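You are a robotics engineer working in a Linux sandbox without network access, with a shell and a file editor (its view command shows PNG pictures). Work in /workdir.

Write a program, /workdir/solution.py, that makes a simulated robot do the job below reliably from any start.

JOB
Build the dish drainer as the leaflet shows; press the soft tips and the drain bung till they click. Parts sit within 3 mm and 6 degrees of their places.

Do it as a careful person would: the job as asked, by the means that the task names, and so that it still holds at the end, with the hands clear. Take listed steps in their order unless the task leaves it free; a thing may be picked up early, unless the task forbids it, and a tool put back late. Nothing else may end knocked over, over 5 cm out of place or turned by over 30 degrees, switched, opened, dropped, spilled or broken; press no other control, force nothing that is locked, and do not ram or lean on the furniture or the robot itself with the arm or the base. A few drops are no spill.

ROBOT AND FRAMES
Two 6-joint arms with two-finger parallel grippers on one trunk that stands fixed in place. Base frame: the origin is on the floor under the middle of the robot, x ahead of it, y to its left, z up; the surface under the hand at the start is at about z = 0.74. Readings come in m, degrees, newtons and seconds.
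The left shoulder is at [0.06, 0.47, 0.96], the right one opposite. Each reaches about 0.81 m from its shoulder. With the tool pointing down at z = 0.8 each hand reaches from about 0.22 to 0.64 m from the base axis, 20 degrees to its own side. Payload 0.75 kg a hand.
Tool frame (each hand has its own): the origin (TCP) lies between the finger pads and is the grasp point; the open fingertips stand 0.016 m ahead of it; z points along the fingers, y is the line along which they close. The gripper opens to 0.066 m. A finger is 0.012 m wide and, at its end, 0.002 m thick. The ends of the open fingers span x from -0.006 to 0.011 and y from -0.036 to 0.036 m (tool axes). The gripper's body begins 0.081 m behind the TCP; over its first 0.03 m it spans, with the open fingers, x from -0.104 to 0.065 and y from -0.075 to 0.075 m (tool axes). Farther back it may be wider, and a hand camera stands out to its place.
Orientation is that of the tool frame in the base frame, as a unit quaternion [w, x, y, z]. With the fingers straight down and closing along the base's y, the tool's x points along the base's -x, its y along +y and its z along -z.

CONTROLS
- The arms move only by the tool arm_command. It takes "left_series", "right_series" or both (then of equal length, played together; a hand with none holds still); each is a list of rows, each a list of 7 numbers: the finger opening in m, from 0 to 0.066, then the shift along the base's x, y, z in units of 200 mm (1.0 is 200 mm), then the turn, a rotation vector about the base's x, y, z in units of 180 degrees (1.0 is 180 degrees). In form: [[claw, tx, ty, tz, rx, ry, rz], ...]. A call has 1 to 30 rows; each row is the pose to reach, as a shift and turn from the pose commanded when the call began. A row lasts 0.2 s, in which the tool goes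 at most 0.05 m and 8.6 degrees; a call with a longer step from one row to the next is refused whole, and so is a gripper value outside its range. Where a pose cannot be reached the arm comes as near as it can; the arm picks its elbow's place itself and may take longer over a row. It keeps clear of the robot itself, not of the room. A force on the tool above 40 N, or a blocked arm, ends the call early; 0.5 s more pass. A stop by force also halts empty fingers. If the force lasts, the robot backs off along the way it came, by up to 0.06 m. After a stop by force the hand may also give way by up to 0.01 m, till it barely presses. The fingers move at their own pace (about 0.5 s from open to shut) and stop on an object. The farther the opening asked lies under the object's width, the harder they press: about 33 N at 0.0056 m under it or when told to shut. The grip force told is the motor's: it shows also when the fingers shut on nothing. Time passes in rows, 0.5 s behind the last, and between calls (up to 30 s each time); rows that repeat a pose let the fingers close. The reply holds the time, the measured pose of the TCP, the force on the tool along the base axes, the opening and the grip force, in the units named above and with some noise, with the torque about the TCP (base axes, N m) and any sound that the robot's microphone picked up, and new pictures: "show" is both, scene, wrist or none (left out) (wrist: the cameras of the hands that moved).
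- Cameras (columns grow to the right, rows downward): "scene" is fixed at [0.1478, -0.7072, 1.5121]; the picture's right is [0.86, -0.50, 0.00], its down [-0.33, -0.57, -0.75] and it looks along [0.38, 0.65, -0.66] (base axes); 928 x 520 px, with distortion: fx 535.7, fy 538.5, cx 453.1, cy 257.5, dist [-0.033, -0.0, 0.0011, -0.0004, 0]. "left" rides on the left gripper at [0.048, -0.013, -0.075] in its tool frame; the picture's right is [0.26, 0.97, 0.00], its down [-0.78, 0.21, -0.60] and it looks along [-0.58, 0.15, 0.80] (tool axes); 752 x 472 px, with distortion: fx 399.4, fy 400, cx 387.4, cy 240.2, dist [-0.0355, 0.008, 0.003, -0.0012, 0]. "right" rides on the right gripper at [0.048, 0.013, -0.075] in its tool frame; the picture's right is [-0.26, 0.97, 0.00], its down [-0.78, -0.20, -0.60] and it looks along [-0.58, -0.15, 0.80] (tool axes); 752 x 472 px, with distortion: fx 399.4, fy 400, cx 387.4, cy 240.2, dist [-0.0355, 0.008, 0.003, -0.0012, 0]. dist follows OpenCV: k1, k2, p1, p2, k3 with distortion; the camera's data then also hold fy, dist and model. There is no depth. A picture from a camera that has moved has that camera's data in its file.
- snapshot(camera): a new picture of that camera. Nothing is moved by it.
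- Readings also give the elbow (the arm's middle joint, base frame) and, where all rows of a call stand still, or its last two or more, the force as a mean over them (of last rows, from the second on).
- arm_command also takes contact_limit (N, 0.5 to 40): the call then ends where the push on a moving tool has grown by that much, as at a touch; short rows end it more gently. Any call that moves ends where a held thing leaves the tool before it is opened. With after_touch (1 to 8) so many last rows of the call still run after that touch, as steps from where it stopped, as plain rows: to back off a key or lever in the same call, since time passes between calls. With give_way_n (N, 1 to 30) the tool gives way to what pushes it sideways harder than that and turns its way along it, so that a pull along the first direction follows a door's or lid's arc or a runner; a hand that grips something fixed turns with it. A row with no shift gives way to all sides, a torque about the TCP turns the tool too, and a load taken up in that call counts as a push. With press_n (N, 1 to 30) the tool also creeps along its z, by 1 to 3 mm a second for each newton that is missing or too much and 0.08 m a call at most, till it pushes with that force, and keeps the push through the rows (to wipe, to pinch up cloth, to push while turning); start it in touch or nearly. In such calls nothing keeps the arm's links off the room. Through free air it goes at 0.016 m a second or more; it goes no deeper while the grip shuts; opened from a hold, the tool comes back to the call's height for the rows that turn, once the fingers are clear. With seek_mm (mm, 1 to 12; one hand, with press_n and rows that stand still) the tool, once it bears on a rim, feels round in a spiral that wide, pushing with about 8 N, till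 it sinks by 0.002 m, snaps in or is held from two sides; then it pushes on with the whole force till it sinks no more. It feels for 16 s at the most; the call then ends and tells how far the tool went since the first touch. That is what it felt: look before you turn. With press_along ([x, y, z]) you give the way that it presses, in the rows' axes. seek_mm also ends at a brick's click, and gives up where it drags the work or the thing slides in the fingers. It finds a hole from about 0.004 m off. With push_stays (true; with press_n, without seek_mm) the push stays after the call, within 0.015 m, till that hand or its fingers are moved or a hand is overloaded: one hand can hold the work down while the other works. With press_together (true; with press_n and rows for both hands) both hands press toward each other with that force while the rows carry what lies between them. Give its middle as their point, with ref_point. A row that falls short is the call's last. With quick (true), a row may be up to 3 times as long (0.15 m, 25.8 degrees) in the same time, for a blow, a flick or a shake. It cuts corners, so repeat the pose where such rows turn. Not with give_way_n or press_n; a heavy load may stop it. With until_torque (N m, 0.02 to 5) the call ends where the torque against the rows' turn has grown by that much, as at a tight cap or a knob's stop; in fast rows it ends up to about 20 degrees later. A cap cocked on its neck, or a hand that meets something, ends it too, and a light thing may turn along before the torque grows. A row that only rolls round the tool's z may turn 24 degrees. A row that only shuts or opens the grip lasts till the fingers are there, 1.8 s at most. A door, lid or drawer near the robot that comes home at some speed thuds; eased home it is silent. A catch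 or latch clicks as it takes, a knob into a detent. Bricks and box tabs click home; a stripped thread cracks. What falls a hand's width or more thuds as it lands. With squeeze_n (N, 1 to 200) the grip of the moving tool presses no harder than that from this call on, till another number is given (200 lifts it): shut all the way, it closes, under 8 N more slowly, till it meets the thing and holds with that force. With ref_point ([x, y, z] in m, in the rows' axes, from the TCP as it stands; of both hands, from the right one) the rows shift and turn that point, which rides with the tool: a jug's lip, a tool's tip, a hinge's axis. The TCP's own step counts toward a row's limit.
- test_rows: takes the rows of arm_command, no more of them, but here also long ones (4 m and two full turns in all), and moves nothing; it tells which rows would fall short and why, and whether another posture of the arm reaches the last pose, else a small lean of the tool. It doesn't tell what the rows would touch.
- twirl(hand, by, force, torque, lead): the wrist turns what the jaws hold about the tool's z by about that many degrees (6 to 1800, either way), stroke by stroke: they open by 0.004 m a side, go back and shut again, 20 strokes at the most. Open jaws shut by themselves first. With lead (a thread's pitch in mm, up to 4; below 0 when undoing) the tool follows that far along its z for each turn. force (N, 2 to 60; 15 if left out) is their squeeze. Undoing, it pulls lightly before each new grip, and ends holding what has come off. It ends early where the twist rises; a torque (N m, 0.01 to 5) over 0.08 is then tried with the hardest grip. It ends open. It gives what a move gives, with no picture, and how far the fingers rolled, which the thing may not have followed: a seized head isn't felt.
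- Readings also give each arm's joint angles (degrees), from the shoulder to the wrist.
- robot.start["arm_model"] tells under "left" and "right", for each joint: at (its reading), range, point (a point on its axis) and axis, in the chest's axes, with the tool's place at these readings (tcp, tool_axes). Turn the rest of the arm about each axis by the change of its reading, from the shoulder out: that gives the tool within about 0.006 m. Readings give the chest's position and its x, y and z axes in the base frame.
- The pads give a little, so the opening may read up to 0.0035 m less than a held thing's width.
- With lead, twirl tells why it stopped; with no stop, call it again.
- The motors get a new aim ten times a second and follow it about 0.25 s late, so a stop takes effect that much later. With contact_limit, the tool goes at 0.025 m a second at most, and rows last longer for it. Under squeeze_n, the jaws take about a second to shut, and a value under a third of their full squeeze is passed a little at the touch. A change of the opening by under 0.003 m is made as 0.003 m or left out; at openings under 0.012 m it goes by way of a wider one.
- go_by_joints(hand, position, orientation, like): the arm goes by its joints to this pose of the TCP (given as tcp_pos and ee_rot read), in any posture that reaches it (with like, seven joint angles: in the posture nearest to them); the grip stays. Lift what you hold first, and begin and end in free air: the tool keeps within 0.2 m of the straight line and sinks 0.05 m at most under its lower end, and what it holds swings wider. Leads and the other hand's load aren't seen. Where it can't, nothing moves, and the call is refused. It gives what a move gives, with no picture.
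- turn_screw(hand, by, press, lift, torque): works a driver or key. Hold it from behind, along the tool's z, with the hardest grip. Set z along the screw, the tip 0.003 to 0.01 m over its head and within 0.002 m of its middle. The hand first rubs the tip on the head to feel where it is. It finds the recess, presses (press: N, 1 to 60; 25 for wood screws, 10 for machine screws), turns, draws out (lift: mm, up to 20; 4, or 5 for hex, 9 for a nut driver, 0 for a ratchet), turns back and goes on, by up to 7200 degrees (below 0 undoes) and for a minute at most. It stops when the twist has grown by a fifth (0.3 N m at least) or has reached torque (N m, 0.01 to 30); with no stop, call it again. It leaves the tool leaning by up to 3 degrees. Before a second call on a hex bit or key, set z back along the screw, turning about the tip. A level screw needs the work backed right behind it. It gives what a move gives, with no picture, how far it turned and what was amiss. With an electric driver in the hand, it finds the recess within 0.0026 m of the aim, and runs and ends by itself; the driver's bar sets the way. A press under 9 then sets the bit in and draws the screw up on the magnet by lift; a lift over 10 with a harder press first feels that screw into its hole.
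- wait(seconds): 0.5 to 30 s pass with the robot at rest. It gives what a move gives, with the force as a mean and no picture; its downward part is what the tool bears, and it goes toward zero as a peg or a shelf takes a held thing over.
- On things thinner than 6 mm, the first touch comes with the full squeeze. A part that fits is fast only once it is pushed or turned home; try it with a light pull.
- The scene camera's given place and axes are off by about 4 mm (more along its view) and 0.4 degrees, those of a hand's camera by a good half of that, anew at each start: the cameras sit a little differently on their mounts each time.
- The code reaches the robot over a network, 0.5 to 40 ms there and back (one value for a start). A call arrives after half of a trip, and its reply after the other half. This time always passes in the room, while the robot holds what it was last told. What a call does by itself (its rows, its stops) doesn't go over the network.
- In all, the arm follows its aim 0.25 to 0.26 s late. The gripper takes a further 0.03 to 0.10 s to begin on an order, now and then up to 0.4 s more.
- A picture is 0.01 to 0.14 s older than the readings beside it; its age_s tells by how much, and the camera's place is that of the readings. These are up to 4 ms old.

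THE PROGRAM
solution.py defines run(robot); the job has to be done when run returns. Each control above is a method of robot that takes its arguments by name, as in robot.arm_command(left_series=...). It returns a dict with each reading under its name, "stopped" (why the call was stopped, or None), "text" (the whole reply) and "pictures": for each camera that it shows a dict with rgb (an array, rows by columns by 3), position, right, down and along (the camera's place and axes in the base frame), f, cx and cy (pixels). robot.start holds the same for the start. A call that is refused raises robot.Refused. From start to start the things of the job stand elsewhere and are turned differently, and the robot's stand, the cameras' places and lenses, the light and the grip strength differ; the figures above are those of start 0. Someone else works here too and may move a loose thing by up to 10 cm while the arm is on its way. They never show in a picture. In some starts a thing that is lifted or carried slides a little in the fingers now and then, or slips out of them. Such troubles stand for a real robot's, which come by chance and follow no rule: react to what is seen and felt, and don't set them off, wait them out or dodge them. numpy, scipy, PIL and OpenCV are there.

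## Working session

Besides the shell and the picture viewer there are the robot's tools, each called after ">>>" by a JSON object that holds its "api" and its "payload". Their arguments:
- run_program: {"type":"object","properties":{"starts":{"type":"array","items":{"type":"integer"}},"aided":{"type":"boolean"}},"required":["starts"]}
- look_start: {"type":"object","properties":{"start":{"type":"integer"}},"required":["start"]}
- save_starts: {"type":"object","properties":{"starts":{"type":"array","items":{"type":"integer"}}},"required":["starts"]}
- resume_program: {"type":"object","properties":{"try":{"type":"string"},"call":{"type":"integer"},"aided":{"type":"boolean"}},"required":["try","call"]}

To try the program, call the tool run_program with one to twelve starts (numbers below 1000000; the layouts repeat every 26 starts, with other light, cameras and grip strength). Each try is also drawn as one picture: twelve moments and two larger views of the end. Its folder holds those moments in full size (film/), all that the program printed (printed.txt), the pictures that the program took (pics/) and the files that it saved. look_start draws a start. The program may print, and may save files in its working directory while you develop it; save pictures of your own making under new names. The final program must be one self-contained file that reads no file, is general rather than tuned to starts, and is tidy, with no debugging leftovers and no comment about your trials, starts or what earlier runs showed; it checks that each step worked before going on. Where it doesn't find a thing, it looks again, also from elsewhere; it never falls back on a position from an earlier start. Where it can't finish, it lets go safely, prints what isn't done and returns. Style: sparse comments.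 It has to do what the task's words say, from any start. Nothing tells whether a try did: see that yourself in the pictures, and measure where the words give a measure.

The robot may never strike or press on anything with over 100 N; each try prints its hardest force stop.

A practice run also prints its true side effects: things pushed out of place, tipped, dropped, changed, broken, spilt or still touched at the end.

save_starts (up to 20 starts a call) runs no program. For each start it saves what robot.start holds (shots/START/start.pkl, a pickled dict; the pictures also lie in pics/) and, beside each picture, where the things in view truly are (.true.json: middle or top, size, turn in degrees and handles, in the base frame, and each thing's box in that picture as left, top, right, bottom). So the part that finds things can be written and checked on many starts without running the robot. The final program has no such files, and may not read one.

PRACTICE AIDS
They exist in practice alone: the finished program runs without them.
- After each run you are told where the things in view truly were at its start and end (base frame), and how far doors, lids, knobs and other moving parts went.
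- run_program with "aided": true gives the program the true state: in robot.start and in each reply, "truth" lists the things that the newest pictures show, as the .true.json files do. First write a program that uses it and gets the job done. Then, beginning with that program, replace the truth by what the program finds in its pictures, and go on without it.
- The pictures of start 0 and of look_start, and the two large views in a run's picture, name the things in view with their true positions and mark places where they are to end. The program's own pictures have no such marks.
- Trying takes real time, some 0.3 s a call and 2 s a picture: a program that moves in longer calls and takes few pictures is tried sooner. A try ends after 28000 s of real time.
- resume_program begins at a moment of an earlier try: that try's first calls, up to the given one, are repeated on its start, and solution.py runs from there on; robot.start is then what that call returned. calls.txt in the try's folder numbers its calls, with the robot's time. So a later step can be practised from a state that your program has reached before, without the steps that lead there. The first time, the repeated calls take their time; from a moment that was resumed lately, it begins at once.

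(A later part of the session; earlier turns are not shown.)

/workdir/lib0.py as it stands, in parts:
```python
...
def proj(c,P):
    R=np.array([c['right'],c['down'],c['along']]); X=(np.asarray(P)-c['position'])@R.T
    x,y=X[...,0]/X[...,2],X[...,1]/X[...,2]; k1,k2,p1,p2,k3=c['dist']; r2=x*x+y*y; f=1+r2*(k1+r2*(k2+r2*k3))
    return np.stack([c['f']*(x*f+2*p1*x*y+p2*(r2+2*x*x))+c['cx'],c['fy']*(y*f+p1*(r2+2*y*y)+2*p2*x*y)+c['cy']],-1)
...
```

View /workdir/v/a.png

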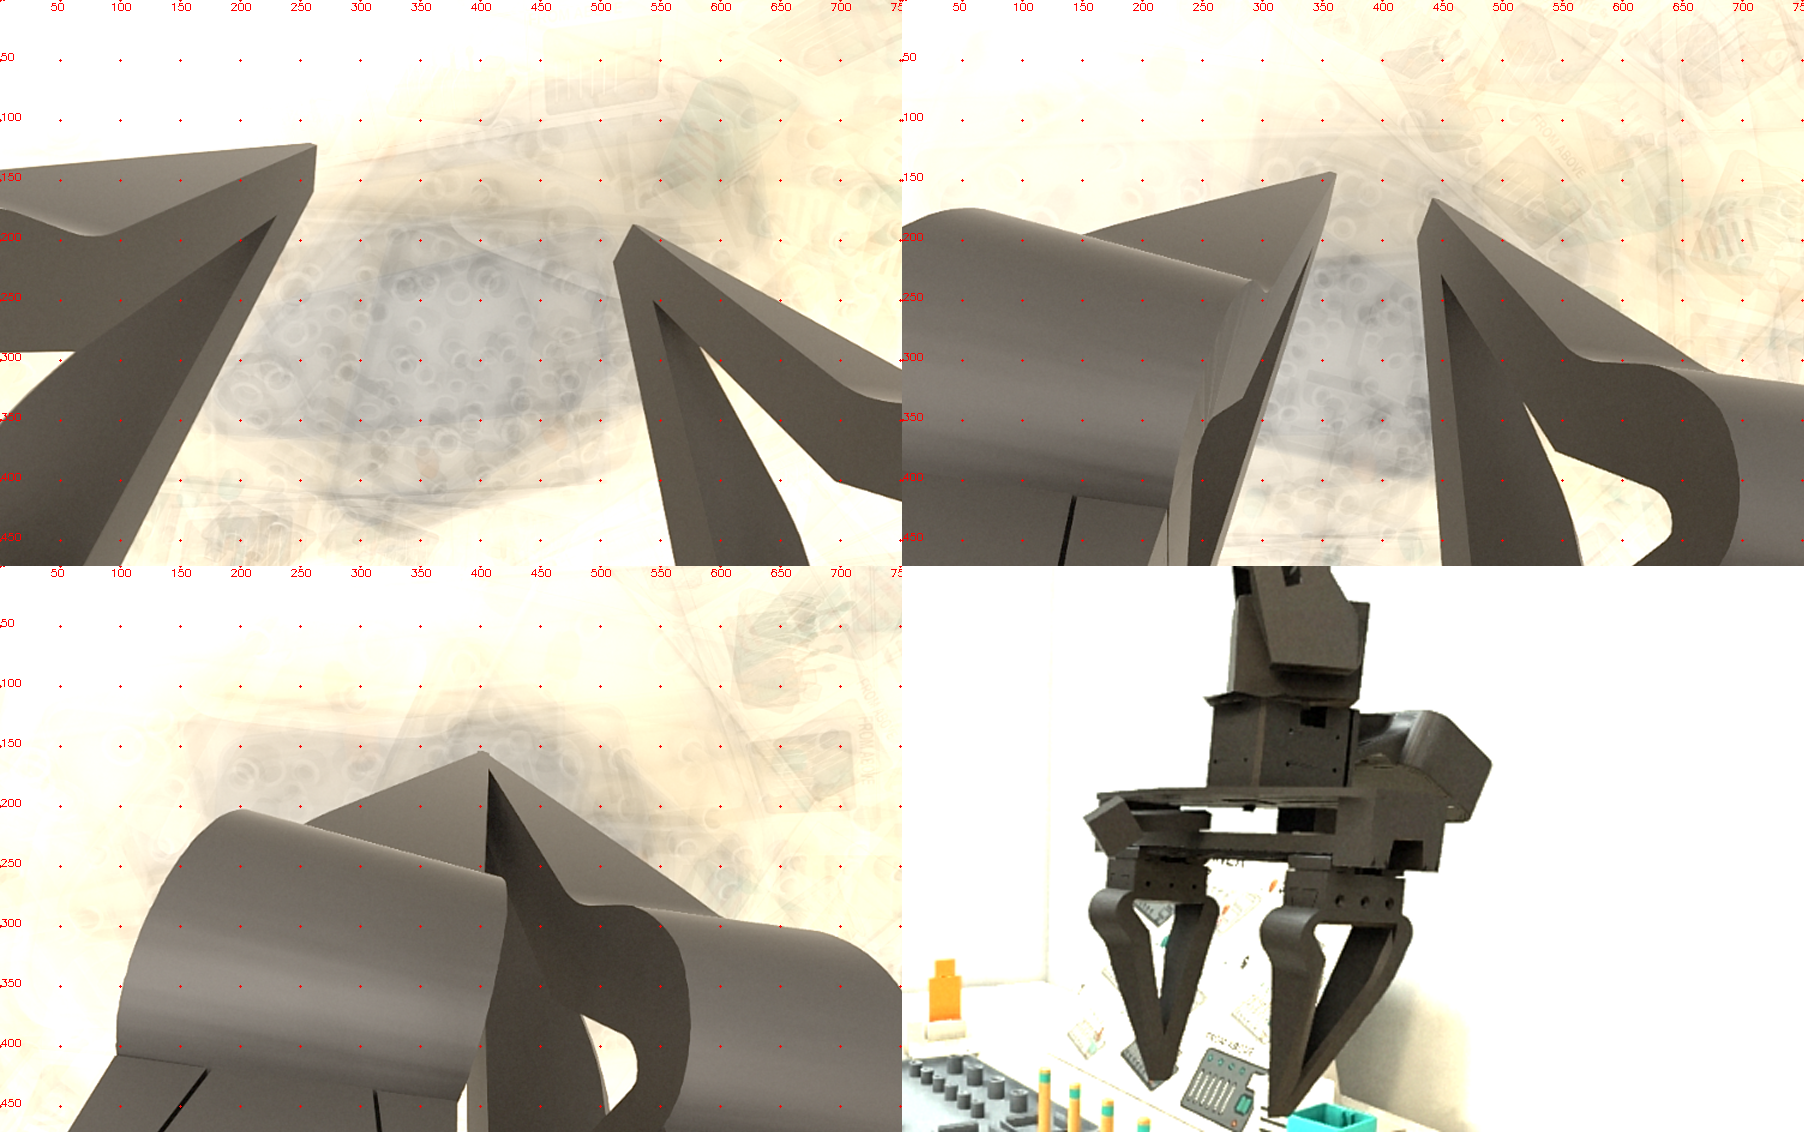

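```bash
cd /workdir; cat > src/b_cam.py <<'E'


# ---------------------------------------------------------------- pictures and edge fitting

GREY, WHITE, YELLOW, TEAL, ORANGE = range(5)


class Picture:
    """A picture with its lens and a camera pose (p, R: right, down, along) that may be corrected."""

    def __init__(self, data):
        self.rgb = np.asarray(data['rgb'])
        self.h, self.w = self.rgb.shape[:2]
        self.f = np.array([data['f'], data.get('fy', data['f'])], float)
        self.c = np.array([data['cx'], data['cy']], float)
        self.dist = np.array(data.get('dist', np.zeros(5)), float)
        self.p = np.array(data['position'], float)
        self.R = nearest_rotation(np.array([data['right'], data['down'], data['along']], float).T)
        self.free = np.ones((self.h, self.w), np.uint8)
        self._layers = {}

    def layer(self, kind):
        """Log brightness or a log colour ratio, so that contrast does not depend on the light."""
        if not self._layers:
            self._layers['log'] = np.log(cv2.GaussianBlur(self.rgb.astype(np.float32), (0, 0), .7) + 10)
        if kind not in self._layers:
            mix = [(.34, .4, .26), (0, .2, .8), (.8, .5, -1.3), (-1, .6, .4), (1, -.4, -.6)][kind]
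            self._layers[kind] = self._layers['log'] @ np.array(mix, np.float32)
        return self._layers[kind]

    def lens(self, X):
        z = np.maximum(X[..., 2], 1e-3)
        x, y = X[..., 0] / z, X[..., 1] / z
        k1, k2, p1, p2, k3 = self.dist
        r2 = np.minimum(x * x + y * y, 2.5)
        g = 1 + r2 * (k1 + r2 * (k2 + r2 * k3))
        xc, yc = np.clip(x, -1.6, 1.6), np.clip(y, -1.6, 1.6)
        u = x * g + 2 * p1 * xc * yc + p2 * (r2 + 2 * xc * xc)
        v = y * g + 2 * p2 * xc * yc + p1 * (r2 + 2 * yc * yc)
        return np.stack([u, v], -1) * self.f + self.c

    def project(self, P):
        return self.lens((np.asarray(P) - self.p) @ self.R)

    def depth(self, P):
        return (np.asarray(P) - self.p) @ self.R[:, 2]

    def ray(self, uv):
        uv = np.asarray(uv, float)
        n = cv2.undistortPoints(((uv - self.c) / self.f).reshape(-1, 1, 2), np.eye(3), self.dist).reshape(uv.shape)
        return unit(np.concatenate([n, np.ones(uv.shape[:-1] + (1,))], -1) @ self.R.T)

    def on_plane(self, uv, z):
        d = self.ray(uv)
        return self.p + d * ((z - self.p[2]) / np.minimum(d[..., 2], -1e-3))[..., None]

    def shows(self, P, border=3):
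        uv = self.project(P)
        ok = (self.depth(P) > .015) & (uv >= border).all(-1) & (uv < np.array([self.w, self.h]) - 1 - border).all(-1)
        ij = np.where(ok[..., None], np.round(uv), 0).astype(int)
        return ok & (self.free[ij[..., 1], ij[..., 0]] > 0)

    def sample(self, kind, uv):
        uv = uv.astype(np.float32)
        flat = uv.reshape(-1, uv.shape[-2], 2)
        out = [cv2.remap(self.layer(kind), np.ascontiguousarray(b[..., 0]), np.ascontiguousarray(b[..., 1]),
                         cv2.INTER_LINEAR, borderMode=cv2.BORDER_REPLICATE)
               for b in np.array_split(flat, len(flat) // 30000 + 1)]
        return np.concatenate(out).reshape(uv.shape[:-1])

    def hide(self, P, grow=4, mask=None):
        """Marks the outline of a convex solid as not to be looked at."""
        mask = self.free if mask is None else mask
        X = (np.asarray(P) - self.p) @ self.R
        front = X[:, 2] > .008
        if not front.any():
            return
        if not front.all():
            a, b = X[front][:, None], X[~front][None]
            cut = a + (b - a) * ((a[..., 2] - .008) / (a[..., 2] - b[..., 2]))[..., None]
            X = np.vstack([X[front], cut.reshape(-1, 3)])
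        hull = cv2.convexHull((X[:, :2] / X[:, 2:]).astype(np.float32))[:, 0]
        rim = (hull[:, None] + (np.roll(hull, -1, 0) - hull)[:, None] * np.linspace(0, 1, 8)[:, None]).reshape(-1, 2)
        poly = np.clip(self.lens(np.c_[rim, np.ones(len(rim))]), -9000, 9000).round().astype(np.int32)
        cv2.fillPoly(mask, [poly], 0)
        if grow:
            cv2.polylines(mask, [poly], True, 0, 2 * grow)


# An edge set has one row for each point: place (3), tangent (3), outward (3), layer, sign, weight, length.
# The sign is +1 where the layer grows outward, -1 where it falls and 0 where it may do either.

def edges(P, T, O, kind, sign, weight, length):
    P = np.atleast_2d(P)
    E = np.empty((len(P), 13))
    E[:, :3], E[:, 3:6], E[:, 6:9] = P, T, O
    E[:, 9], E[:, 10], E[:, 11], E[:, 12] = kind, sign, weight, length
    return E


def line(a, b, outward, kind, sign, weight=1., step=.004):
    a, b = np.asarray(a, float), np.asarray(b, float)
    n = max(2, int(norm(b - a) / step))
    return edges(a + (b - a) * ((np.arange(n) + .5) / n)[:, None], unit(b - a), outward, kind, sign, weight, norm(b - a) / n)


def ring(c, r, kind, sign, weight=1., n=16):
    a = (np.arange(n) + .5) * 2 * np.pi / n
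    O = np.c_[np.cos(a), np.sin(a), 0 * a]
    return edges(c + O * r, np.c_[-O[:, 1], O[:, 0], 0 * a], O, kind, sign, weight, 2 * np.pi * r / n)


def tube(P, r, eye, kind, sign, weight=1.):
    """Both outlines of a round rod through the points P."""
    step = np.gradient(P, axis=0)
    T = unit(step)
    D = eye - P
    D = D - T * (D * T).sum(1)[:, None]
    s = np.minimum(r / norm(D, axis=1), .9)[:, None]
    D = unit(D)
    O = [k * np.cross(T, D) * np.sqrt(1 - s * s) + D * s for k in (1, -1)]
    return np.vstack([edges(P + o * np.reshape(r, (-1, 1)), T, o, kind, sign, weight, norm(step, axis=1)) for o in O])


def placed(E, p, R):
    E = E.copy()
    E[:, :9] = (E[:, :9].reshape(-1, 3, 3) @ R.T).reshape(-1, 9)
    E[:, :3] += p
    return E


def in_picture(pic, E):
    """Pixel, outward normal and weight of each edge point."""
    uv = pic.project(E[:, :3])
    t = (pic.project(E[:, :3] + E[:, 3:6] * 1e-4) - uv) * 1e4
    size = norm(t, axis=1) + 1e-9
    n = np.c_[t[:, 1], -t[:, 0]] / size[:, None]
    n *= np.where((n * (pic.project(E[:, :3] + E[:, 6:9] * 1e-4) - uv)).sum(1) < 0, -1, 1)[:, None]
    return uv, n, E[:, 11] * np.minimum(1, size * E[:, 12] / 5)


def match(pic, E, reach, floor=.012):
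    """For each edge point the nearest strong edge of its sign: pixel, normal, weight (0 if none), full weight."""
    uv, n, w = in_picture(pic, E)
    steps = np.arange(-reach - 1, reach + 1.01, .5)
    t = np.c_[-n[:, 1], n[:, 0]]
    grid = uv[:, None, None] + n[:, None, None] * steps[:, None] + t[:, None, None] * np.array([-1., 0, 1])[:, None, None]
    profile = np.zeros((len(E), len(steps)))
    for kind in np.unique(E[:, 9]):
        own = E[:, 9] == kind
        profile[own] = pic.sample(int(kind), grid[own]).mean(1)
    g = profile[:, 2:] - profile[:, :-2]
    g = np.where(E[:, 10:11] == 0, np.abs(g), g * E[:, 10:11])
    mid, s = g[:, 1:-1], steps[2:-2]
    peak = (mid >= g[:, :-2]) & (mid > g[:, 2:]) & (mid > floor)
    score = np.where(peak, np.sqrt(np.abs(mid)) * np.exp(-.5 * (s / (.6 * reach)) ** 2), 0)
    rows, k = np.arange(len(E)), score.argmax(1)
    a, b, c = g[rows, k], g[rows, k + 1], g[rows, k + 2]
    d = s[k] + .25 * (a - c) / np.minimum(a - 2 * b + c, -1e-9) * peak[rows, k]
    found = uv + n * d[:, None]
    ij = np.clip(np.round(found), 0, [pic.w - 1, pic.h - 1]).astype(int)
    good = peak[rows, k] * pic.free[ij[:, 1], ij[:, 0]] * np.clip(b / (4 * floor), 0, 1)
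    return found, n, w * good, w


def shift_rows(pic, P, n):
    """How far each pixel moves along its normal for a small shift of its point."""
    uv = pic.project(P)
    return np.stack([((pic.project(P + d * 1e-5) - uv) * n).sum(1) * 1e5 for d in np.eye(3)], 1)
E
cat > src/a_base.py <<'E'
import numpy as np
import cv2
from numpy.linalg import norm
from scipy.spatial.transform import Rotation

MM, DEG = 1e-3, np.pi / 180
EX, EY, EZ = np.eye(3)


def unit(v):
    v = np.asarray(v, float)
    return v / (norm(v, axis=-1, keepdims=True) + 1e-12)


def cross(a, b):
    return np.array([a[1] * b[2] - a[2] * b[1], a[2] * b[0] - a[0] * b[2], a[0] * b[1] - a[1] * b[0]])


def turn(v):
    return cv2.Rodrigues(np.asarray(v, float))[0]


def turn_of(R):
    return Rotation.from_matrix(R).as_rotvec()


def nearest_rotation(M):
    U, _, V = np.linalg.svd(M)
    return U @ V


def rot_y(a):
    c, s = np.cos(a), np.sin(a)
    return np.array([[c, 0, s], [0, 1, 0], [-s, 0, c]])


def rot_z(a):
    c, s = np.cos(a), np.sin(a)
    return np.array([[c, -s, 0], [s, c, 0], [0, 0, 1]])


def wrap(a):
    return (a + np.pi) % (2 * np.pi) - np.pi


def angle(a, b):
    return np.arccos(np.clip(np.dot(unit(a), unit(b)), -1, 1))
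E
cat > t7.py <<'E'
for f in('a_base','b_cam'): exec(open(f'src/{f}.py').read())
import pickle
np.set_printoptions(precision=1,suppress=True,linewidth=170)
d=pickle.load(open('shots/0/start.pkl','rb'))
pic=Picture(d['pictures']['left']); pic.p=np.array([.048,-.013,-.075]); pic.R=nearest_rotation(np.array([[.2563,.9666,0],[-.7784,.2064,-.5949],[-.5731,.1531,.8037]]).T)
def tri(obs,s):
    A=np.zeros((3,3));b=np.zeros(3)
    for w,uv in obs:
        r=pic.ray(np.array(uv,float)); o=pic.p-s*w/2*EY; M=np.eye(3)-np.outer(r,r); A+=M;b+=M@o
    return np.linalg.solve(A,b)*1e3*[1,s,1]
def on(w,uv,s,ax,val):
    r=pic.ray(np.array(uv,float)); o=pic.p-s*w/2*EY; return (o+r*(val-o[ax])/r[ax])*1e3*[1,s,1]
print('A+',tri([(.0659,(263.5,121)),(.0199,(361.5,145))],-1))
print('B+',tri([(.0659,(527,187.5)),(.0199,(442,165.5))],1))
print('B-',tri([(.0659,(511,217.5)),(.0199,(429,198))],1))
print('Bin',tri([(.0659,(543.5,250)),(.0199,(449,228))],1))
print('Ain',tri([(.0659,(230,179)),(.0199,(341,207))],-1))
print('Bknee',tri([(.0659,(695,401)),(.0199,(544,376)),(0,(483,372))],1))
print('Aknuckle outer',tri([(.0199,(55,173)),(0,(200,203))],-1))
print('Aknuckle inner',tri([(.0199,(297,234)),(0,(418,260))],-1))
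print('B -x edge',on(.0659,(562,472),1,1,-0.0),on(.0199,(450,472),1,1,0.), on(.0659,(97,472),-1,1,0.))
E
python3 t7.py
```

```text
A+ [ 9.8 -0.8 14.3]
B+ [ 9.6  1.1 14.3]
B- [ 0.4  0.8 13.7]
Bin [ 3.5  2.8 -3.4]
Ain [ 3.1  1.1 -3.3]
Bknee [  9.5   9.3 -43.9]
Aknuckle outer [ 30.   22.4 -50.1]
Aknuckle inner [ 28.6   5.2 -49.6]
B -x edge [-11.9   0.  -45.2] [ -5.1  -0.  -50.4] [ -7.2  -0.  -54.5]
```

```bash
cd /workdir; cat >> src/b_cam.py <<'E'


def seen_edges(pic, shape, p, R):
    E = placed(shape((pic.p - p) @ R), p, R)
    return E[pic.shows(E[:, :3])]


def spread(shift, turning):
    """Information matrix of a pose that is known to so many metres and radians."""
    return np.diag(1 / np.r_[np.broadcast_to(shift, 3), np.broadcast_to(turning, 3)] ** 2.)


class Fit:
    """Pose (p, R) of a shape, fitted to the edges in some pictures, starting from a guess with information prior."""

    def __init__(self, pics, shape, p, R, prior, reaches=(8, 5, 3, 2), start=None, noise=1.):
        p0, R0 = np.array(p, float), R
        p, R = (p0, R0) if start is None else start
        self.info, self.share, self.support, self.shares = np.zeros((6, 6)), 0., 0., []
        for reach in reaches:
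            found = []
            for pic in pics:
                E = seen_edges(pic, shape, p, R)
                if len(E):
                    found.append((pic, (E[:, :3] - p) @ R) + match(pic, E, reach))
            if not found:
                break
            for _ in range(3):
                H, g, hit, total = np.zeros((6, 6)), np.zeros(6), [], []
                for pic, local, uv, n, w, full in found:
                    P = p + local @ R.T
                    r = ((uv - pic.project(P)) * n).sum(1)
                    S = shift_rows(pic, P, n)
                    J = np.c_[S, np.cross(P - p, S)]
                    k = w / (1 + (r / (.25 * reach)) ** 2) / noise ** 2
                    H += J.T @ (J * k[:, None])
                    g += J.T @ (k * r)
                    hit.append((w * (np.abs(r) < 1.2)).sum())
                    total.append(full.sum())
                x = np.linalg.solve(H + prior, g - prior @ np.r_[p - p0, turn_of(R @ R0.T)])
                p, R = p + x[:3], turn(x[3:]) @ R
            self.info, self.support, self.share = H, sum(hit), sum(hit) / (sum(total) + 1e-9)
            self.shares = [a / (b + 1e-9) for a, b in zip(hit, total)]
        self.p, self.R = p, R
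        self.cov = np.linalg.inv(self.info + prior)
        self.off = np.r_[p - p0, turn_of(R @ R0.T)]


def search_picture(pic, E, span, rolls=(0.,), keep=1):
    """Best shifts (pixels) and rolls about the picture's middle for laying the edge set on the picture."""
    uv, n, w = in_picture(pic, E)
    pick = np.nonzero(np.diff(np.floor(np.cumsum(np.r_[0, w]) * min(1., 350 / (w.sum() + 1e-9)))))[0]
    if len(pick) < 8:
        return []
    uv, n, E = uv[pick], n[pick], E[pick]
    step = 3
    d = np.arange(-span, span + 1, step)
    du, dv = [a.ravel() for a in np.meshgrid(d, d)]
    pad = span + 60
    slopes = {}
    for kind in np.unique(E[:, 9]):
        soft = cv2.GaussianBlur(pic.layer(int(kind)), (0, 0), 1.6)
        G = np.dstack([cv2.Sobel(soft, -1, 1, 0), cv2.Sobel(soft, -1, 0, 1)]) / 8
        G = G / np.sqrt(.02 ** 2 + (G * G).sum(2, keepdims=True)) * pic.free[..., None]
        slopes[kind] = np.pad(G, ((pad, pad), (pad, pad), (0, 0)))
    scores = np.zeros((len(rolls), len(du)))
    for i, roll in enumerate(rolls):
        M = rot_z(roll)[:2, :2]
        at = np.round((uv - pic.c) @ M.T + pic.c).astype(int) + pad
        for kind, G in slopes.items():
            own = E[:, 9] == kind
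            dot = (G[at[own, 1:2] + dv, at[own, :1] + du] * (n[own] @ M.T)[:, None]).sum(2)
            dot = np.where(E[own, 10:11] == 0, np.abs(dot), dot * E[own, 10:11])
            scores[i] += (np.maximum(dot, 0) ** 3).sum(0)
    out = []
    for _ in range(keep):
        i, k = np.unravel_index(scores.argmax(), scores.shape)
        out.append((np.array([du[k], dv[k]], float), rolls[i]))
        scores[:, np.hypot(du - du[k], dv - dv[k]) < 10] = 0
    return out
E
cat > dev.py <<'E'
import pickle,glob,json,sys,time
def load(*fs,g=None):
    for f in fs: exec(compile(open(f'/workdir/src/{f}.py').read(),f,'exec'),g if g is not None else globals())
load('a_base','b_cam')
np.set_printoptions(precision=2,suppress=True,linewidth=190)
def draw(pic,E,im=None,gain=1.4,sc=1,col=None):
    if im is None: im=cv2.resize(cv2.convertScaleAbs(pic.rgb[:,:,::-1],alpha=gain),None,fx=sc,fy=sc,interpolation=cv2.INTER_CUBIC)
    if len(E)==0: return im
    uv,n,w=in_picture(pic,E); f,_,g,_=match(pic,E,3)
    for a,b,k in zip(uv,f,g):
        c=col or ((0,255,0) if k>0 and norm(a-b)<1.2 else (0,0,255))
        cv2.circle(im,tuple(np.round(((a+.5)*sc-.5)*16).astype(int)),10,c,-1,cv2.LINE_AA,4)
    return im
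def sheet(ims,cols,name='v/a.png',sc=1):
    ims=[cv2.resize(i,None,fx=sc,fy=sc,interpolation=cv2.INTER_AREA) if sc!=1 else i for i in ims]
    H=max(i.shape[0] for i in ims);W=max(i.shape[1] for i in ims)
    ims=[np.pad(i,((0,H-i.shape[0]),(0,W-i.shape[1]),(0,0))) for i in ims]
    while len(ims)%cols: ims.append(ims[0]*0)
    cv2.imwrite('/workdir/'+name,np.vstack([np.hstack(ims[i:i+cols]) for i in range(0,len(ims),cols)]))
def label(im,t): cv2.putText(im,str(t),(4,18),0,.6,(0,0,255),2); return im
def start(s): return pickle.load(open(f'/workdir/shots/{s}/start.pkl','rb'))
def quatR(q): return Rotation.from_quat([q[1],q[2],q[3],q[0]]).as_matrix()
E
cat > t8.py <<'E'
from dev import *
from scipy.optimize import least_squares
# nominal mount
for h in('left','right'):
    M=[];
    for s in range(26):
        d=start(s); pic=Picture(d['pictures'][h]); R=quatR(d[h+'_ee_rot'])
        M.append(np.r_[(pic.p-d[h+'_tcp_pos'])@R*1e3,(R.T@pic.R).ravel()*1e3,pic.f,pic.c,pic.dist*1e3])
    print(h,np.mean(M,0),'\n',np.std(M,0))
E
python3 t8.py
```

```text
left [  47.8   -12.67  -75.87  255.98 -775.74 -576.81  966.68  205.52  152.6     0.17 -596.65  802.5   399.4   400.    387.4   240.2   -35.5     8.      3.     -1.2     0.  ] 
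 [0.81 0.58 0.3  0.99 0.91 1.34 0.26 1.11 0.99 1.09 1.29 0.96 0.   0.   0.   0.   0.   0.   0.   0.   0.  ]
right [  47.7    12.59  -74.71 -256.04 -775.64 -576.91  966.67 -205.16 -153.19    0.46 -596.9   802.31  399.4   400.    387.4   240.2   -35.5     8.      3.     -1.2     0.  ] 
 [0.41 0.46 0.18 0.95 0.71 0.92 0.25 1.07 1.02 1.11 0.93 0.69 0.   0.   0.   0.   0.   0.   0.   0.   0.  ]
```

```bash
cd /workdir; cat > t8.py <<'E'
from dev import *
for s in (0,3,18):
  L=[r for r in pickle.load(open(f'runs/006_start{s}/log.pkl','rb')) if r.get('pictures') and r['hand']]
  for h in('left','right'):
    M=[];
    for d in [start(s)]+[r for r in L if r['hand']==h]:
        pic=Picture(d['pictures'][h]); R=quatR(d[h+'_ee_rot'])
        M.append(np.r_[(pic.p-d[h+'_tcp_pos'])@R*1e3,d[h+'_width']*1e3,d['pictures'][h]['age_s']])
    M=np.array(M); print(s,h,M[0],M[1:].mean(0),M[1:].std(0))
print(M[:10])
E
python3 t8.py
```

```text
0 left [ 48.68 -13.29 -76.02  65.9    0.03] [ 47.77 -12.7  -75.94  28.57   0.04] [ 0.47  0.78  0.16 27.56  0.01]
0 right [ 47.85  11.94 -74.74  65.9    0.02] [ 47.82  12.71 -74.79  28.59   0.04] [ 0.42  0.49  0.28 27.58  0.01]
3 left [ 47.31 -13.39 -75.73  66.     0.04] [ 47.67 -12.4  -75.46  28.61   0.03] [ 0.61  0.53  0.35 27.56  0.01]
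3 right [ 47.22  12.49 -74.92  66.     0.04] [ 47.68  12.48 -74.72  28.63   0.04] [ 0.27  0.36  0.18 27.59  0.01]
18 left [ 48.16 -13.19 -75.82  66.     0.03] [ 47.68 -12.67 -75.7   28.6    0.03] [ 0.39  0.71  0.16 27.54  0.01]
18 right [ 47.6   12.24 -74.65  66.     0.03] [ 47.8   12.72 -74.83  28.6    0.04] [ 0.32  0.42  0.15 27.54  0.01]
[[ 47.6   12.24 -74.65  66.     0.03]
 [ 48.19  12.36 -74.62  66.     0.04]
 [ 48.3   12.11 -74.76   0.     0.05]
 [ 48.24  12.29 -74.82  20.     0.03]
 [ 48.    12.36 -74.85  65.8    0.04]
 [ 47.66  12.25 -74.91   0.     0.04]
 [ 47.57  12.34 -74.79  20.     0.05]
 [ 47.82  12.07 -74.75  65.3    0.03]
 [ 48.2   11.98 -74.57   0.     0.04]
 [ 47.9   12.12 -74.55  20.     0.05]]
```

```bash
cd /workdir; cat > t9.py <<'E'
from dev import *
from scipy.optimize import least_squares
def mount(h):
    s=1 if h=='left' else -1
    return np.array([.0477,-.0126*s,-.0748]),nearest_rotation(np.array([[.256*s,-.7757,-.5769],[.9667,.2053*s,.1529*s],[0,-.5968,.8024]]))
def fingers(t,w):
    E=[]
    for s in(1,-1):
        m=np.array([1,s,1]); o=np.array([0,s*w/2,0])
        P=lambda *v:np.array(v)*MM*m+o
        a=P(t[0],t[1],t[2]); b=P(t[3],t[4],-36)
        E.append(line(a+(b-a)*.03,a+(b-a)*(.8 if w>.05 else .6),[1,s,1],GREY,1,step=.0012))
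        if w>.05 or w>.015:
            a=P(t[5],0,t[2]); b=P(t[6],t[7],-40)
            E.append(line(a+(b-a)*.03,a+(b-a)*.8,[-1,-s*.3,0],GREY,1,step=.0012))
            if w>.05: E.append(line(P(t[5]+1,0,t[2]),P(t[0]-1,0,t[2]),[0,-s,.3],GREY,1,step=.0006))
    return np.vstack(E)
t=np.array([9.7,2,14.3,24,19,.4,-10,0])
cams=[]
for s in range(26):
    d=start(s)
    for h in('left','right'):
        v=[(Picture(d['pictures'][h]),d[h+'_width'])]
        if s in(0,3,18):
            L=[r for r in pickle.load(open(f'runs/006_start{s}/log.pkl','rb')) if r.get('pictures') and r['hand']==h]
            v+=[(Picture(r['pictures'][h]),r[h+'_width']) for r in L[:9]]
        cams.append((h,v))
X=np.zeros((len(cams),6))
def setp(i,x):
    h,v=cams[i]; p,R=mount(h)
    for pic,w in v: pic.p=p+x[:3]*MM; pic.R=turn(x[3:]*DEG)@R
for it,reach in enumerate((25,20,14,10,6,4,3,3)):
    H=np.zeros((8,8));g=np.zeros(8);B=[];rs=[]
    for i,(h,v) in enumerate(cams):
        setp(i,X[i]); Js=[];r=[];W=[]
        for pic,w in v:
            E=fingers(t,w); ok=pic.shows(E[:,:3]); uv,n,k,_=match(pic,E[ok],reach,.06)
            P=E[ok,:3]; S=shift_rows(pic,P,n); rr=((uv-pic.project(P))*n).sum(1)
            Jt=[]
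            for j in range(8):
                E2=fingers(t+np.eye(8)[j]*1e-4,w)
                Jt.append(((E2[ok,:3]-P)*S).sum(1)*1e4 if len(E2)==len(E) else 0*rr)
            Js.append(np.c_[np.array(Jt).T,-S*MM,-np.cross(P-pic.p,S)*DEG]); r.append(rr); W.append(k/(1+(rr/(.2*reach))**2)*3); rs.append(rr[k>0])
        J=np.vstack(Js);r=np.concatenate(r);W=np.concatenate(W); A=J.T@(J*W[:,None]); b=J.T@(W*r)
        pr=np.diag([1/1.8**2]*3+[1/.2**2]*3); C=np.linalg.inv(A[8:,8:]+pr); bx=b[8:]-pr@X[i]
        H+=A[:8,:8]-A[:8,8:]@C@A[8:,:8]; g+=b[:8]-A[:8,8:]@C@bx; B.append((C,bx,A[8:,:8]))
    dt=np.linalg.solve(H+np.eye(8)*.05,g); t=t+dt
    for i,(C,bx,A) in enumerate(B): X[i]+=C@(bx-A@dt)
    print(reach,t,np.median(np.abs(np.concatenate(rs))))
print(X.mean(0),X.std(0)); print(X[0::2].mean(0),X[1::2].mean(0)); print(X[:8])
ims=[]
for i,k in((0,0),(0,2),(0,3),(7,0),(9,0),(21,0)):
    setp(i,X[i]); pic,w=cams[i][1][k]; ims.append(draw(pic,fingers(t,w)))
sheet(ims,3,sc=.75)
E
python3 t9.py
```

```text
25 [  9.18   0.74  15.61  21.19  23.41  -0.32 -15.15   2.67] 5.467608584081886
20 [  9.14   1.48  15.54  20.34  23.03  -0.6  -18.59   4.59] 1.1555419865077865
14 [  9.18   1.64  15.25  20.04  22.88  -0.59 -19.9    5.27] 0.3533929889590068
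10 [  9.25   1.49  15.1   19.87  22.85  -0.61 -20.13   5.37] 0.23281514811283371
6 [  9.23   1.53  15.06  19.77  22.89  -0.65 -20.12   5.34] 0.17907377397369426
4 [  9.17   1.74  15.04  19.71  23.03  -0.68 -20.17   5.36] 0.15011452399121988
3 [  9.08   1.99  15.    19.59  23.31  -0.71 -20.21   5.36] 0.13706438655817088
3 [  9.03   2.12  14.96  19.49  23.56  -0.73 -20.25   5.37] 0.12718269277936875
[ 0.    0.02 -0.   -0.    0.   -0.05] [1.91 1.14 3.89 0.18 0.13 0.55]
[ 0.19 -0.23 -0.63 -0.05 -0.   -0.18] [-0.19  0.27  0.63  0.04  0.    0.09]
[[-0.25 -1.24  0.74  0.08  0.03 -0.05]
 [-0.73 -1.46 -2.19  0.45 -0.03 -0.02]
 [ 2.57 -1.63 -3.77  0.04  0.05 -0.32]
 [-1.34 -0.24  0.65 -0.09  0.14  0.07]
 [ 0.5   0.41 -0.7  -0.03 -0.06 -0.08]
 [-0.42 -1.69  4.79 -0.26 -0.04 -1.24]
 [-2.02  1.37  1.58  0.16  0.06  0.17]
 [-2.11 -2.5   5.93 -0.4   0.43 -1.89]]
```

View /workdir/v/a.png

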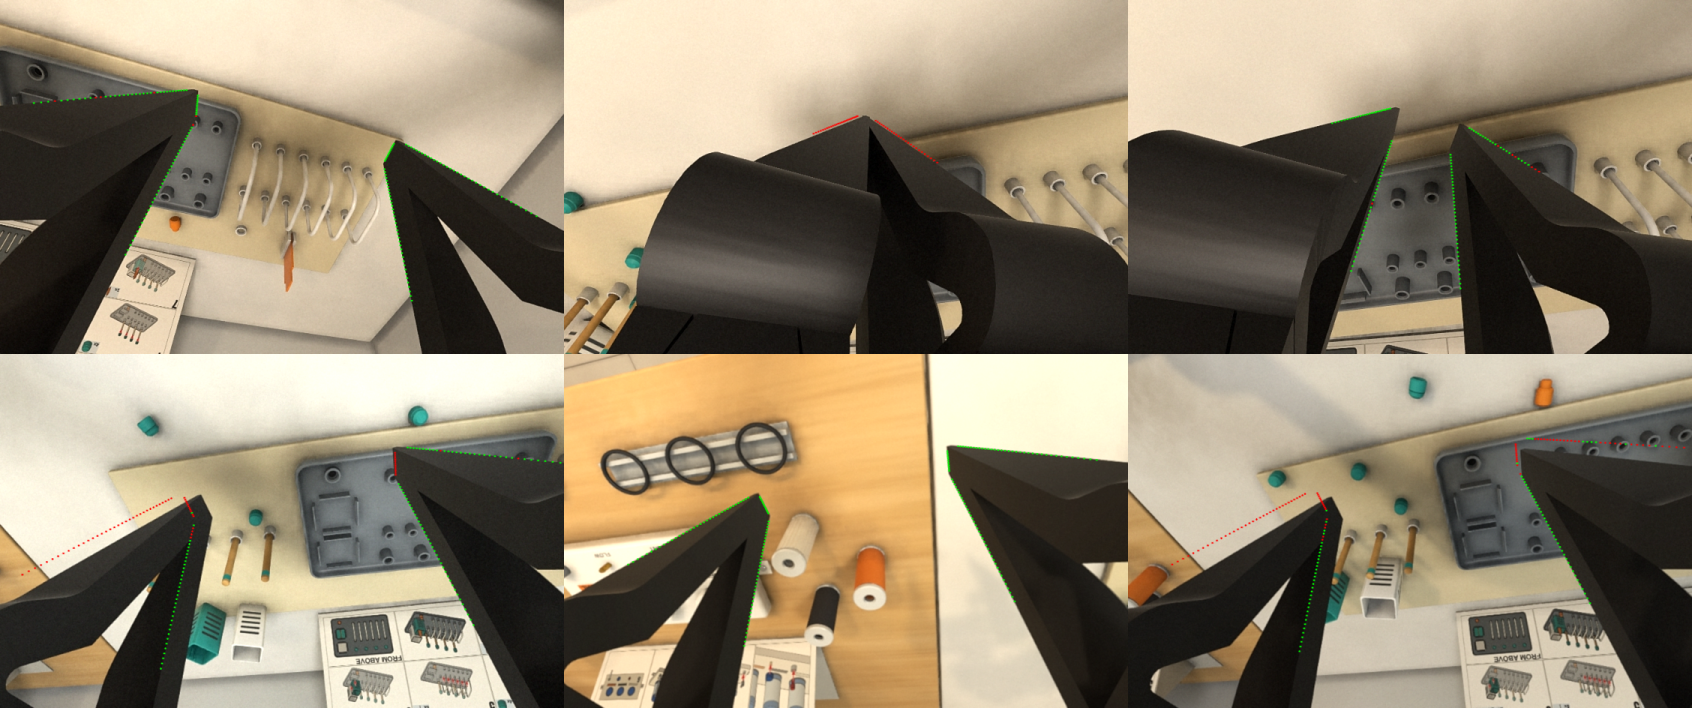

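```bash
cd /workdir; python3 - <<'E'
import re
s=open('src/b_cam.py').read()
s=s.replace("GREY, WHITE, YELLOW, TEAL, ORANGE = range(5)","GREY, WHITE, YELLOW, TEAL, ORANGE, LIT = range(6)")
s=s.replace("""        if kind not in self._layers:
""","""        if kind == LIT and kind not in self._layers:
            grey = np.exp(self.layer(GREY))
            top = np.percentile(grey[::4, ::4], 80)
            self._layers[kind] = np.clip(grey / top, .4, .75) * 2
        if kind not in self._layers:
""")
open('src/b_cam.py','w').write(s)
s=open('t9.py').read()
s=s.replace('GREY','LIT').replace("t=np.array([9.7,2,14.3,24,19,.4,-10,0])","t=np.array([9.1,2,15,19.5,23.4,-.7,-20,5.3])").replace("for r in L[:9]]","for r in L[:12] if r[h+'_width']>.01]").replace("(25,20,14,10,6,4,3,3)","(30,25,20,14,10,6,4,3,3,2,2)")
open('t9.py','w').write(s)
E
python3 t9.py
```

```text
30 [  9.4    2.    16.75  20.06  24.68  -0.9  -20.42   5.33] 5.929979973496181
25 [  8.45   2.1   16.76  19.13  24.74  -1.58 -21.36   5.44] 0.4557868739770227
20 [  8.42   2.11  16.71  19.09  24.71  -1.58 -21.39   5.45] 0.2640449289878888
14 [  8.42   2.1   16.69  19.07  24.72  -1.58 -21.39   5.45] 0.22838665372138878
10 [  8.41   2.07  16.67  19.06  24.74  -1.58 -21.39   5.45] 0.20799867061181207
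6 [  8.41   2.06  16.67  19.05  24.75  -1.58 -21.38   5.45] 0.1981465632090349
4 [  8.41   2.06  16.67  19.05  24.75  -1.58 -21.37   5.45] 0.189873160747508
3 [  8.4    2.06  16.67  19.05  24.75  -1.58 -21.36   5.45] 0.18625959939950354
3 [  8.4    2.06  16.67  19.04  24.75  -1.58 -21.36   5.44] 0.18335496554225006
2 [  8.39   2.07  16.68  19.04  24.75  -1.58 -21.35   5.44] 0.18178090510360756
2 [  8.39   2.07  16.68  19.04  24.74  -1.58 -21.34   5.44] 0.17767652700202807
[-0.   -0.12  0.    0.01  0.   -0.04] [1.78 1.43 2.45 0.14 0.09 0.17]
[-0.08 -0.18 -0.23  0.01  0.02 -0.12] [ 0.08 -0.06  0.23  0.01 -0.01  0.05]
[[-0.75 -1.07  2.08  0.14  0.01  0.05]
 [-1.21 -1.77 -0.87  0.32 -0.06 -0.16]
 [ 1.98 -1.4  -2.49  0.19  0.06 -0.26]
 [-1.85 -0.51  2.15 -0.16  0.08 -0.07]
 [-0.03  0.47  0.27  0.04 -0.06 -0.06]
 [ 0.84  2.71 -1.07 -0.05  0.03 -0.11]
 [-2.59  1.5   2.9   0.2   0.09  0.25]
 [ 1.86 -1.48 -0.9   0.32  0.23  0.03]]
```

```bash
cd /workdir; cat > m0.py <<'E'
from dev import *
def box(lo,hi): return np.array([[x,y,z] for x in(lo[0],hi[0]) for y in(lo[1],hi[1]) for z in(lo[2],hi[2])],float)
BLADE=np.vstack([box((-1.6,0,15),(8.4,2.1,16.5)),[(20,0,-40),(20,27,-40),(-22,0,-40),(-22,27,-40)]])*MM
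KNUCK=np.array([(x,y,z) for x,z in((18,-38),(26,-43),(30,-50),(29,-57),(22,-64),(22,-81),(-25,-81),(-25,-38)) for y in(0,24)])*MM
def mount(h):
    s=1 if h=='left' else -1
    return np.array([.0477,-.0126*s,-.0748]),nearest_rotation(np.array([[.256*s,-.7757,-.5769],[.9667,.2053*s,.1529*s],[0,-.5968,.8024]]))
def mask_fingers(pic,h,w,grow=12):
    p,R=pic.p,pic.R; pic.p,pic.R=mount(h)
    for s in(1,-1):
        for B in(BLADE,KNUCK): pic.hide((B+[0,w/2,0])*[1,s,1],grow)
    pic.p,pic.R=p,R
G=dict(px=596,py=123,pp=52,pz=776,pr=8.5,ph=5.4,pc=2,hx1=460,hx2=550,hy=127,hp=32,hz=772,hr=6.8,hh=3.3,hc=2,fz=756,
 dx=448,dy=-105,dz=766,dr=10.5,di=8,tx=528,ty=3,ta=97,tb=152,tc=14,tz=768,tr=2,tba=96,tbb=151,tbc=13,
 bx0=408,bx1=724,by0=-398,by1=398,
 cx1=508,cx2=576,cy=-105,ci=27,co=30,cl=20,cz=768,czo=770,
 sr=6,si=4.5,sz=762,sx=45,qr=8,qi=6.5,qz=766,rx=650,ry=200,rz=758,rr=9.5,ri=7,hw=2.8,pw=5,htop=840)
def socket(c,z,r,fz,eye,kind,sign,hole=None,top_only=False):
    C=np.array([c[0],c[1],z]); out=[ring(C,r,kind,-1)]
    if hole:
        E=ring(C-EZ*hole[1],hole[0],kind,1,n=12); D=eye-E[:,:3]
        at=E[:,:3]+D*(hole[1]/D[:,2:3]); out.append(E[norm(at-C,axis=1)<hole[0]+hole[1]*.8] if FIX is None else E[FIX.pop(0)]); REC.append(norm(at-C,axis=1)<hole[0]+hole[1]*.8)
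    if sign:
        out.append(tube(C+np.outer(np.linspace(.15,.85,4),[0,0,fz-z]),r,eye,kind,sign,.6))
        E=ring(C+EZ*(fz-z),r,kind,sign,.4); out.append(keep(E,E[:,6:9]@unit((eye-C)*[1,1,0])>.2))
    return np.vstack(out)
FIX=None; REC=[]
def keep(E,m):
    if FIX is not None: m=FIX.pop(0)
    REC.append(m); return E[m]
def rrect(c,a,b,r,z):
    P=[]
    for k,(sx,sy) in enumerate(((1,1),(-1,1),(-1,-1),(1,-1))):
        ang=np.pi/2*(k+np.linspace(0,1,6)); P.append(np.c_[c[0]+sx*(a-r)+r*np.cos(ang),c[1]+sy*(b-r)+r*np.sin(ang),0*ang+z])
    Q=[]
    for k in range(4):
        n=(46,28)[k%2]; Q+=[P[k],P[k][-1]+(P[(k+1)%4][0]-P[k][-1])*(np.arange(1,n)/n)[:,None]]
    return np.vstack(Q)
def scene(G,eye):
    g={k:v*MM for k,v in G.items()}; E={}
    E['peg']=np.vstack([socket((g['px'],g['py']-g['pp']*k),g['pz'],g['pr'],g['fz'],eye,GREY,1,(g['ph'],g['pc'])) for k in range(4)])
    E['hoop']=np.vstack([socket((x,g['hy']-g['hp']*k),g['hz'],g['hr'],g['fz'],eye,GREY,1,(g['hh'],g['hc'])) for k in range(6) for x in(g['hx1'],g['hx2'])])
    E['drain']=np.vstack([socket((g['dx'],g['dy']),g['dz'],g['dr'],g['fz'],eye,GREY,1),ring(np.array([g['dx'],g['dy'],g['dz']]),g['di'],GREY,1)])
    c=np.array([g['tx'],g['ty'],0]); P=rrect(c,g['ta']-g['tr'],g['tb']-g['tr'],g['tc']-g['tr'],g['tz']); T=tube(P,g['tr'],eye,GREY,1)
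    N=np.cross(unit(np.gradient(P,axis=0)),EZ); N2=np.vstack([N,N]); D=eye-T[:,:3]; sl=(D*N2).sum(1)/D[:,2]
    E['rim']=keep(T,((T[:,6:9]*N2).sum(1)>0)&(sl<.1))
    P=rrect(c,g['tba'],g['tbb'],g['tbc'],.752); D=eye-P
    E['base']=keep(edges(P,np.cross(EZ,N),N,GREY,1,.5,.005),(D*N).sum(1)/D[:,2]>.45)
    B=[(g['bx0'],g['by0']),(g['bx1'],g['by0']),(g['bx1'],g['by1']),(g['bx0'],g['by1'])]; L=[];L2=[]
    for k,o in enumerate((-EY,EX,EY,-EX)):
        a,b=np.r_[B[k],.752],np.r_[B[(k+1)%4],.752]; t=np.linspace(.02,.98,(40,90)[k%2])
        e=edges(a+(b-a)*t[:,None],unit(b-a),o,YELLOW,-1,.5,.008); near=(eye-a)@o>0
        L.append(keep(e,np.full(len(e),not near))); e=e.copy(); e[:,2]=.74; L2.append(keep(e,np.full(len(e),near)))
    E['board']=np.vstack(L); E['boardfoot']=np.vstack(L2)
    L=[]
    for cx in(g['cx1'],g['cx2']):
        c=np.array([cx,g['cy'],0])
        for o in(EX,EY,-EX,-EY):
            t=np.cross(EZ,o); s=np.linspace(-.85,.85,8)[:,None]*t*g['cl']
            for d,face,top in((g['ci'],-o,g['cz']),(g['co'],o,g['czo'])):
                P=c+o*d+s; D=eye-P-EZ*g['fz']; vis=D@face/D[:,2]>.2
                L.append(keep(edges(P+EZ*top,t,EZ,GREY,1,.7,.005),vis))
                other=abs(cx+o[0]*.034-.542)<.01 and face@o>0
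                L.append(keep(edges(P+EZ*g['fz'],t,face,GREY,1,.7,.005),vis&(not other)))
            for e in (-1,1):
                d=g['co'] if (eye-c)@o>g['co'] else g['ci']; P=c+o*d+t*e*g['cl']+EZ*(g['fz']+np.array([.003,.006,.009]))[:,None]
                D=eye-P; L.append(keep(edges(P,EZ,t*e,GREY,1,.7,.003),(D@t*e<0)&(np.abs(D@o)/D[:,2]>.25)))
    E['rails']=np.vstack(L)
    L=[];L2=[];L3=[]
    for k in range(6):
        for s in(-1,1):
            c=np.array([.518+s*g['sx'],.188+.036*k,g['sz']]); e=ring(c,g['sr'],WHITE,-1); D=unit(eye-c)
            L.append(keep(e,e[:,6:9]@unit(D*[1,1,0])>-.75))
            L3.append(tube(c+np.outer(np.linspace(.012,.048,8),EZ),g['hw'],eye,YELLOW,1,.5))
        L3.append(tube(np.array([.518,.188+.036*k,g['htop']])+np.outer(np.linspace(-.02,.02,8),EX),g['hw'],eye,YELLOW,1,.5))
    E['hold']=np.vstack(L); E['hoops']=np.vstack(L3); L=[]
    for k in range(4):
        c=np.array([.533,-.202-.05*k,g['qz']]); e=ring(c,g['qr'],WHITE,-1); D=unit(eye-c)
        L.append(keep(e,e[:,6:9]@unit(D*[1,1,0])>-.6))
        L2.append(tube(c+np.outer(np.linspace(.008,.062,12),EZ),g['pw'],eye,WHITE,1))
    E['phold']=np.vstack(L); E['pegs']=np.vstack(L2)
    c=np.array([g['rx'],g['ry'],g['rz']]); E['bring']=np.vstack([ring(c,g['rr'],WHITE,-1),ring(c,g['ri'],WHITE,1)])
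    return E
def allE(G,eye): return np.vstack(list(scene(G,eye).values()))
def locate(pic,G,span=45,shift=np.zeros(3),prior=spread(.01,3*DEG),reaches=(7,5,3,2)):
    shape=lambda eye:allE(G,eye); E=seen_edges(pic,shape,shift,np.eye(3)); best=None; p0,R0=pic.p,pic.R
    for d,roll in (search_picture(pic,E,span,np.arange(-3,4)*1.5*DEG,3) if span else [(np.zeros(2),0)]):
        pic.R=R0@turn([d[1]/400,-d[0]/400,0])@rot_z(-roll) if False else R0@turn([d[1]/430,-d[0]/430,0])@rot_z(-roll)
        c=pic.p.copy(); f=Fit([pic],lambda eye:placed(shape(eye+c-shift),shift-c,np.eye(3)),c,np.eye(3),prior,reaches)
        if best is None or f.support>best[0].support: best=(f,c+f.R.T@(c-f.p),f.R.T@pic.R)
    if best is None: pic.R=R0; return None
    pic.p,pic.R=best[1:]; return best[0]
E
cat > t10.py <<'E'
from m0 import *
V=[]
t=time.time()
for s in (0,3,18):
    L=[r for r in pickle.load(open(f'runs/006_start{s}/log.pkl','rb')) if r.get('pictures') and r['hand']]
    for i,r in enumerate(L):
        h=r['hand']; pic=Picture(r['pictures'][h]); mask_fingers(pic,h,r[h+'_width'])
        if s==18: pic.p-=[.05,.05,0]
        p0,R0=pic.p.copy(),pic.R.copy(); f=locate(pic,G)
        V.append(dict(s=s,i=i,h=h,p0=p0,R0=R0,p=pic.p,R=pic.R,q=r['q'],qc=r['qc'],w=r[h+'_width'],data=r['pictures'][h],share=f.share if f else 0,sup=f.support if f else 0))
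        if s==0 and i%3==0: print(i,'%.2f %3.0f'%(f.share,f.support),(pic.p-p0)*1e3,turn_of(pic.R@R0.T)/DEG)
print(time.time()-t)
pickle.dump(V,open('V.pkl','wb'))
ims=[]
for k in (0,4,9,17,20,31):
    v=V[k]; pic=Picture(v['data']); mask_fingers(pic,v['h'],v['w']); pic.p,pic.R=v['p'],v['R']
    ims.append(label(draw(pic,seen_edges(pic,lambda e:allE(G,e),np.zeros(3),np.eye(3))),k))
sheet(ims,2)
E
python3 t10.py
```

```text
0 0.77 317 [ 4.   -1.35  0.85] [0.62 2.69 3.66]
3 0.77 362 [ 3.99  0.28 -1.14] [0.47 2.43 3.24]
6 0.76 360 [4.61 1.94 0.15] [1.04 2.26 2.45]
9 0.64 438 [3.82 2.33 1.46] [0.51 3.22 3.03]
12 0.72 377 [ 1.19  4.08 -0.55] [0.48 2.69 2.74]
15 0.66 402 [ 1.49  0.15 -0.04] [0.65 2.65 3.29]
18 0.74 302 [14.04 12.66 -1.91] [-2.73  0.93  4.47]
21 0.61 324 [ 3.52  8.1  -5.75] [-0.31  0.95  4.36]
24 0.71 413 [ 7.69  8.34 -5.73] [-0.7   2.65  3.48]
27 0.67 345 [ 4.08  5.37 -9.66] [-0.69  3.93  1.83]
30 0.71 316 [-3.07  1.27 -2.77] [ 1.27 -2.29  0.92]
33 0.77 387 [-4.97  2.42 -1.92] [ 1.53 -1.96  0.79]
36 0.76 357 [-4.28  2.14 -2.96] [ 1.38 -1.99  0.93]
39 0.72 324 [-3.28  4.27 -2.83] [ 1.15 -1.66  1.14]
42 0.78 393 [-5.2   2.88 -3.17] [ 1.77 -2.04  0.93]
45 0.59 266 [-1.99  3.73  1.02] [ 1.13 -1.87  0.83]
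48 0.50 185 [-6.86  2.96  3.44] [1.86 0.04 2.44]
51 0.59 369 [-10.83   4.04   2.55] [ 1.62 -0.95  1.75]
54 0.67 241 [-8.78  5.24  0.81] [ 1.38 -0.96  2.16]
57 0.51 316 [-7.42  2.47  4.46] [ 1.13 -1.86  0.68]
49.412893533706665
```

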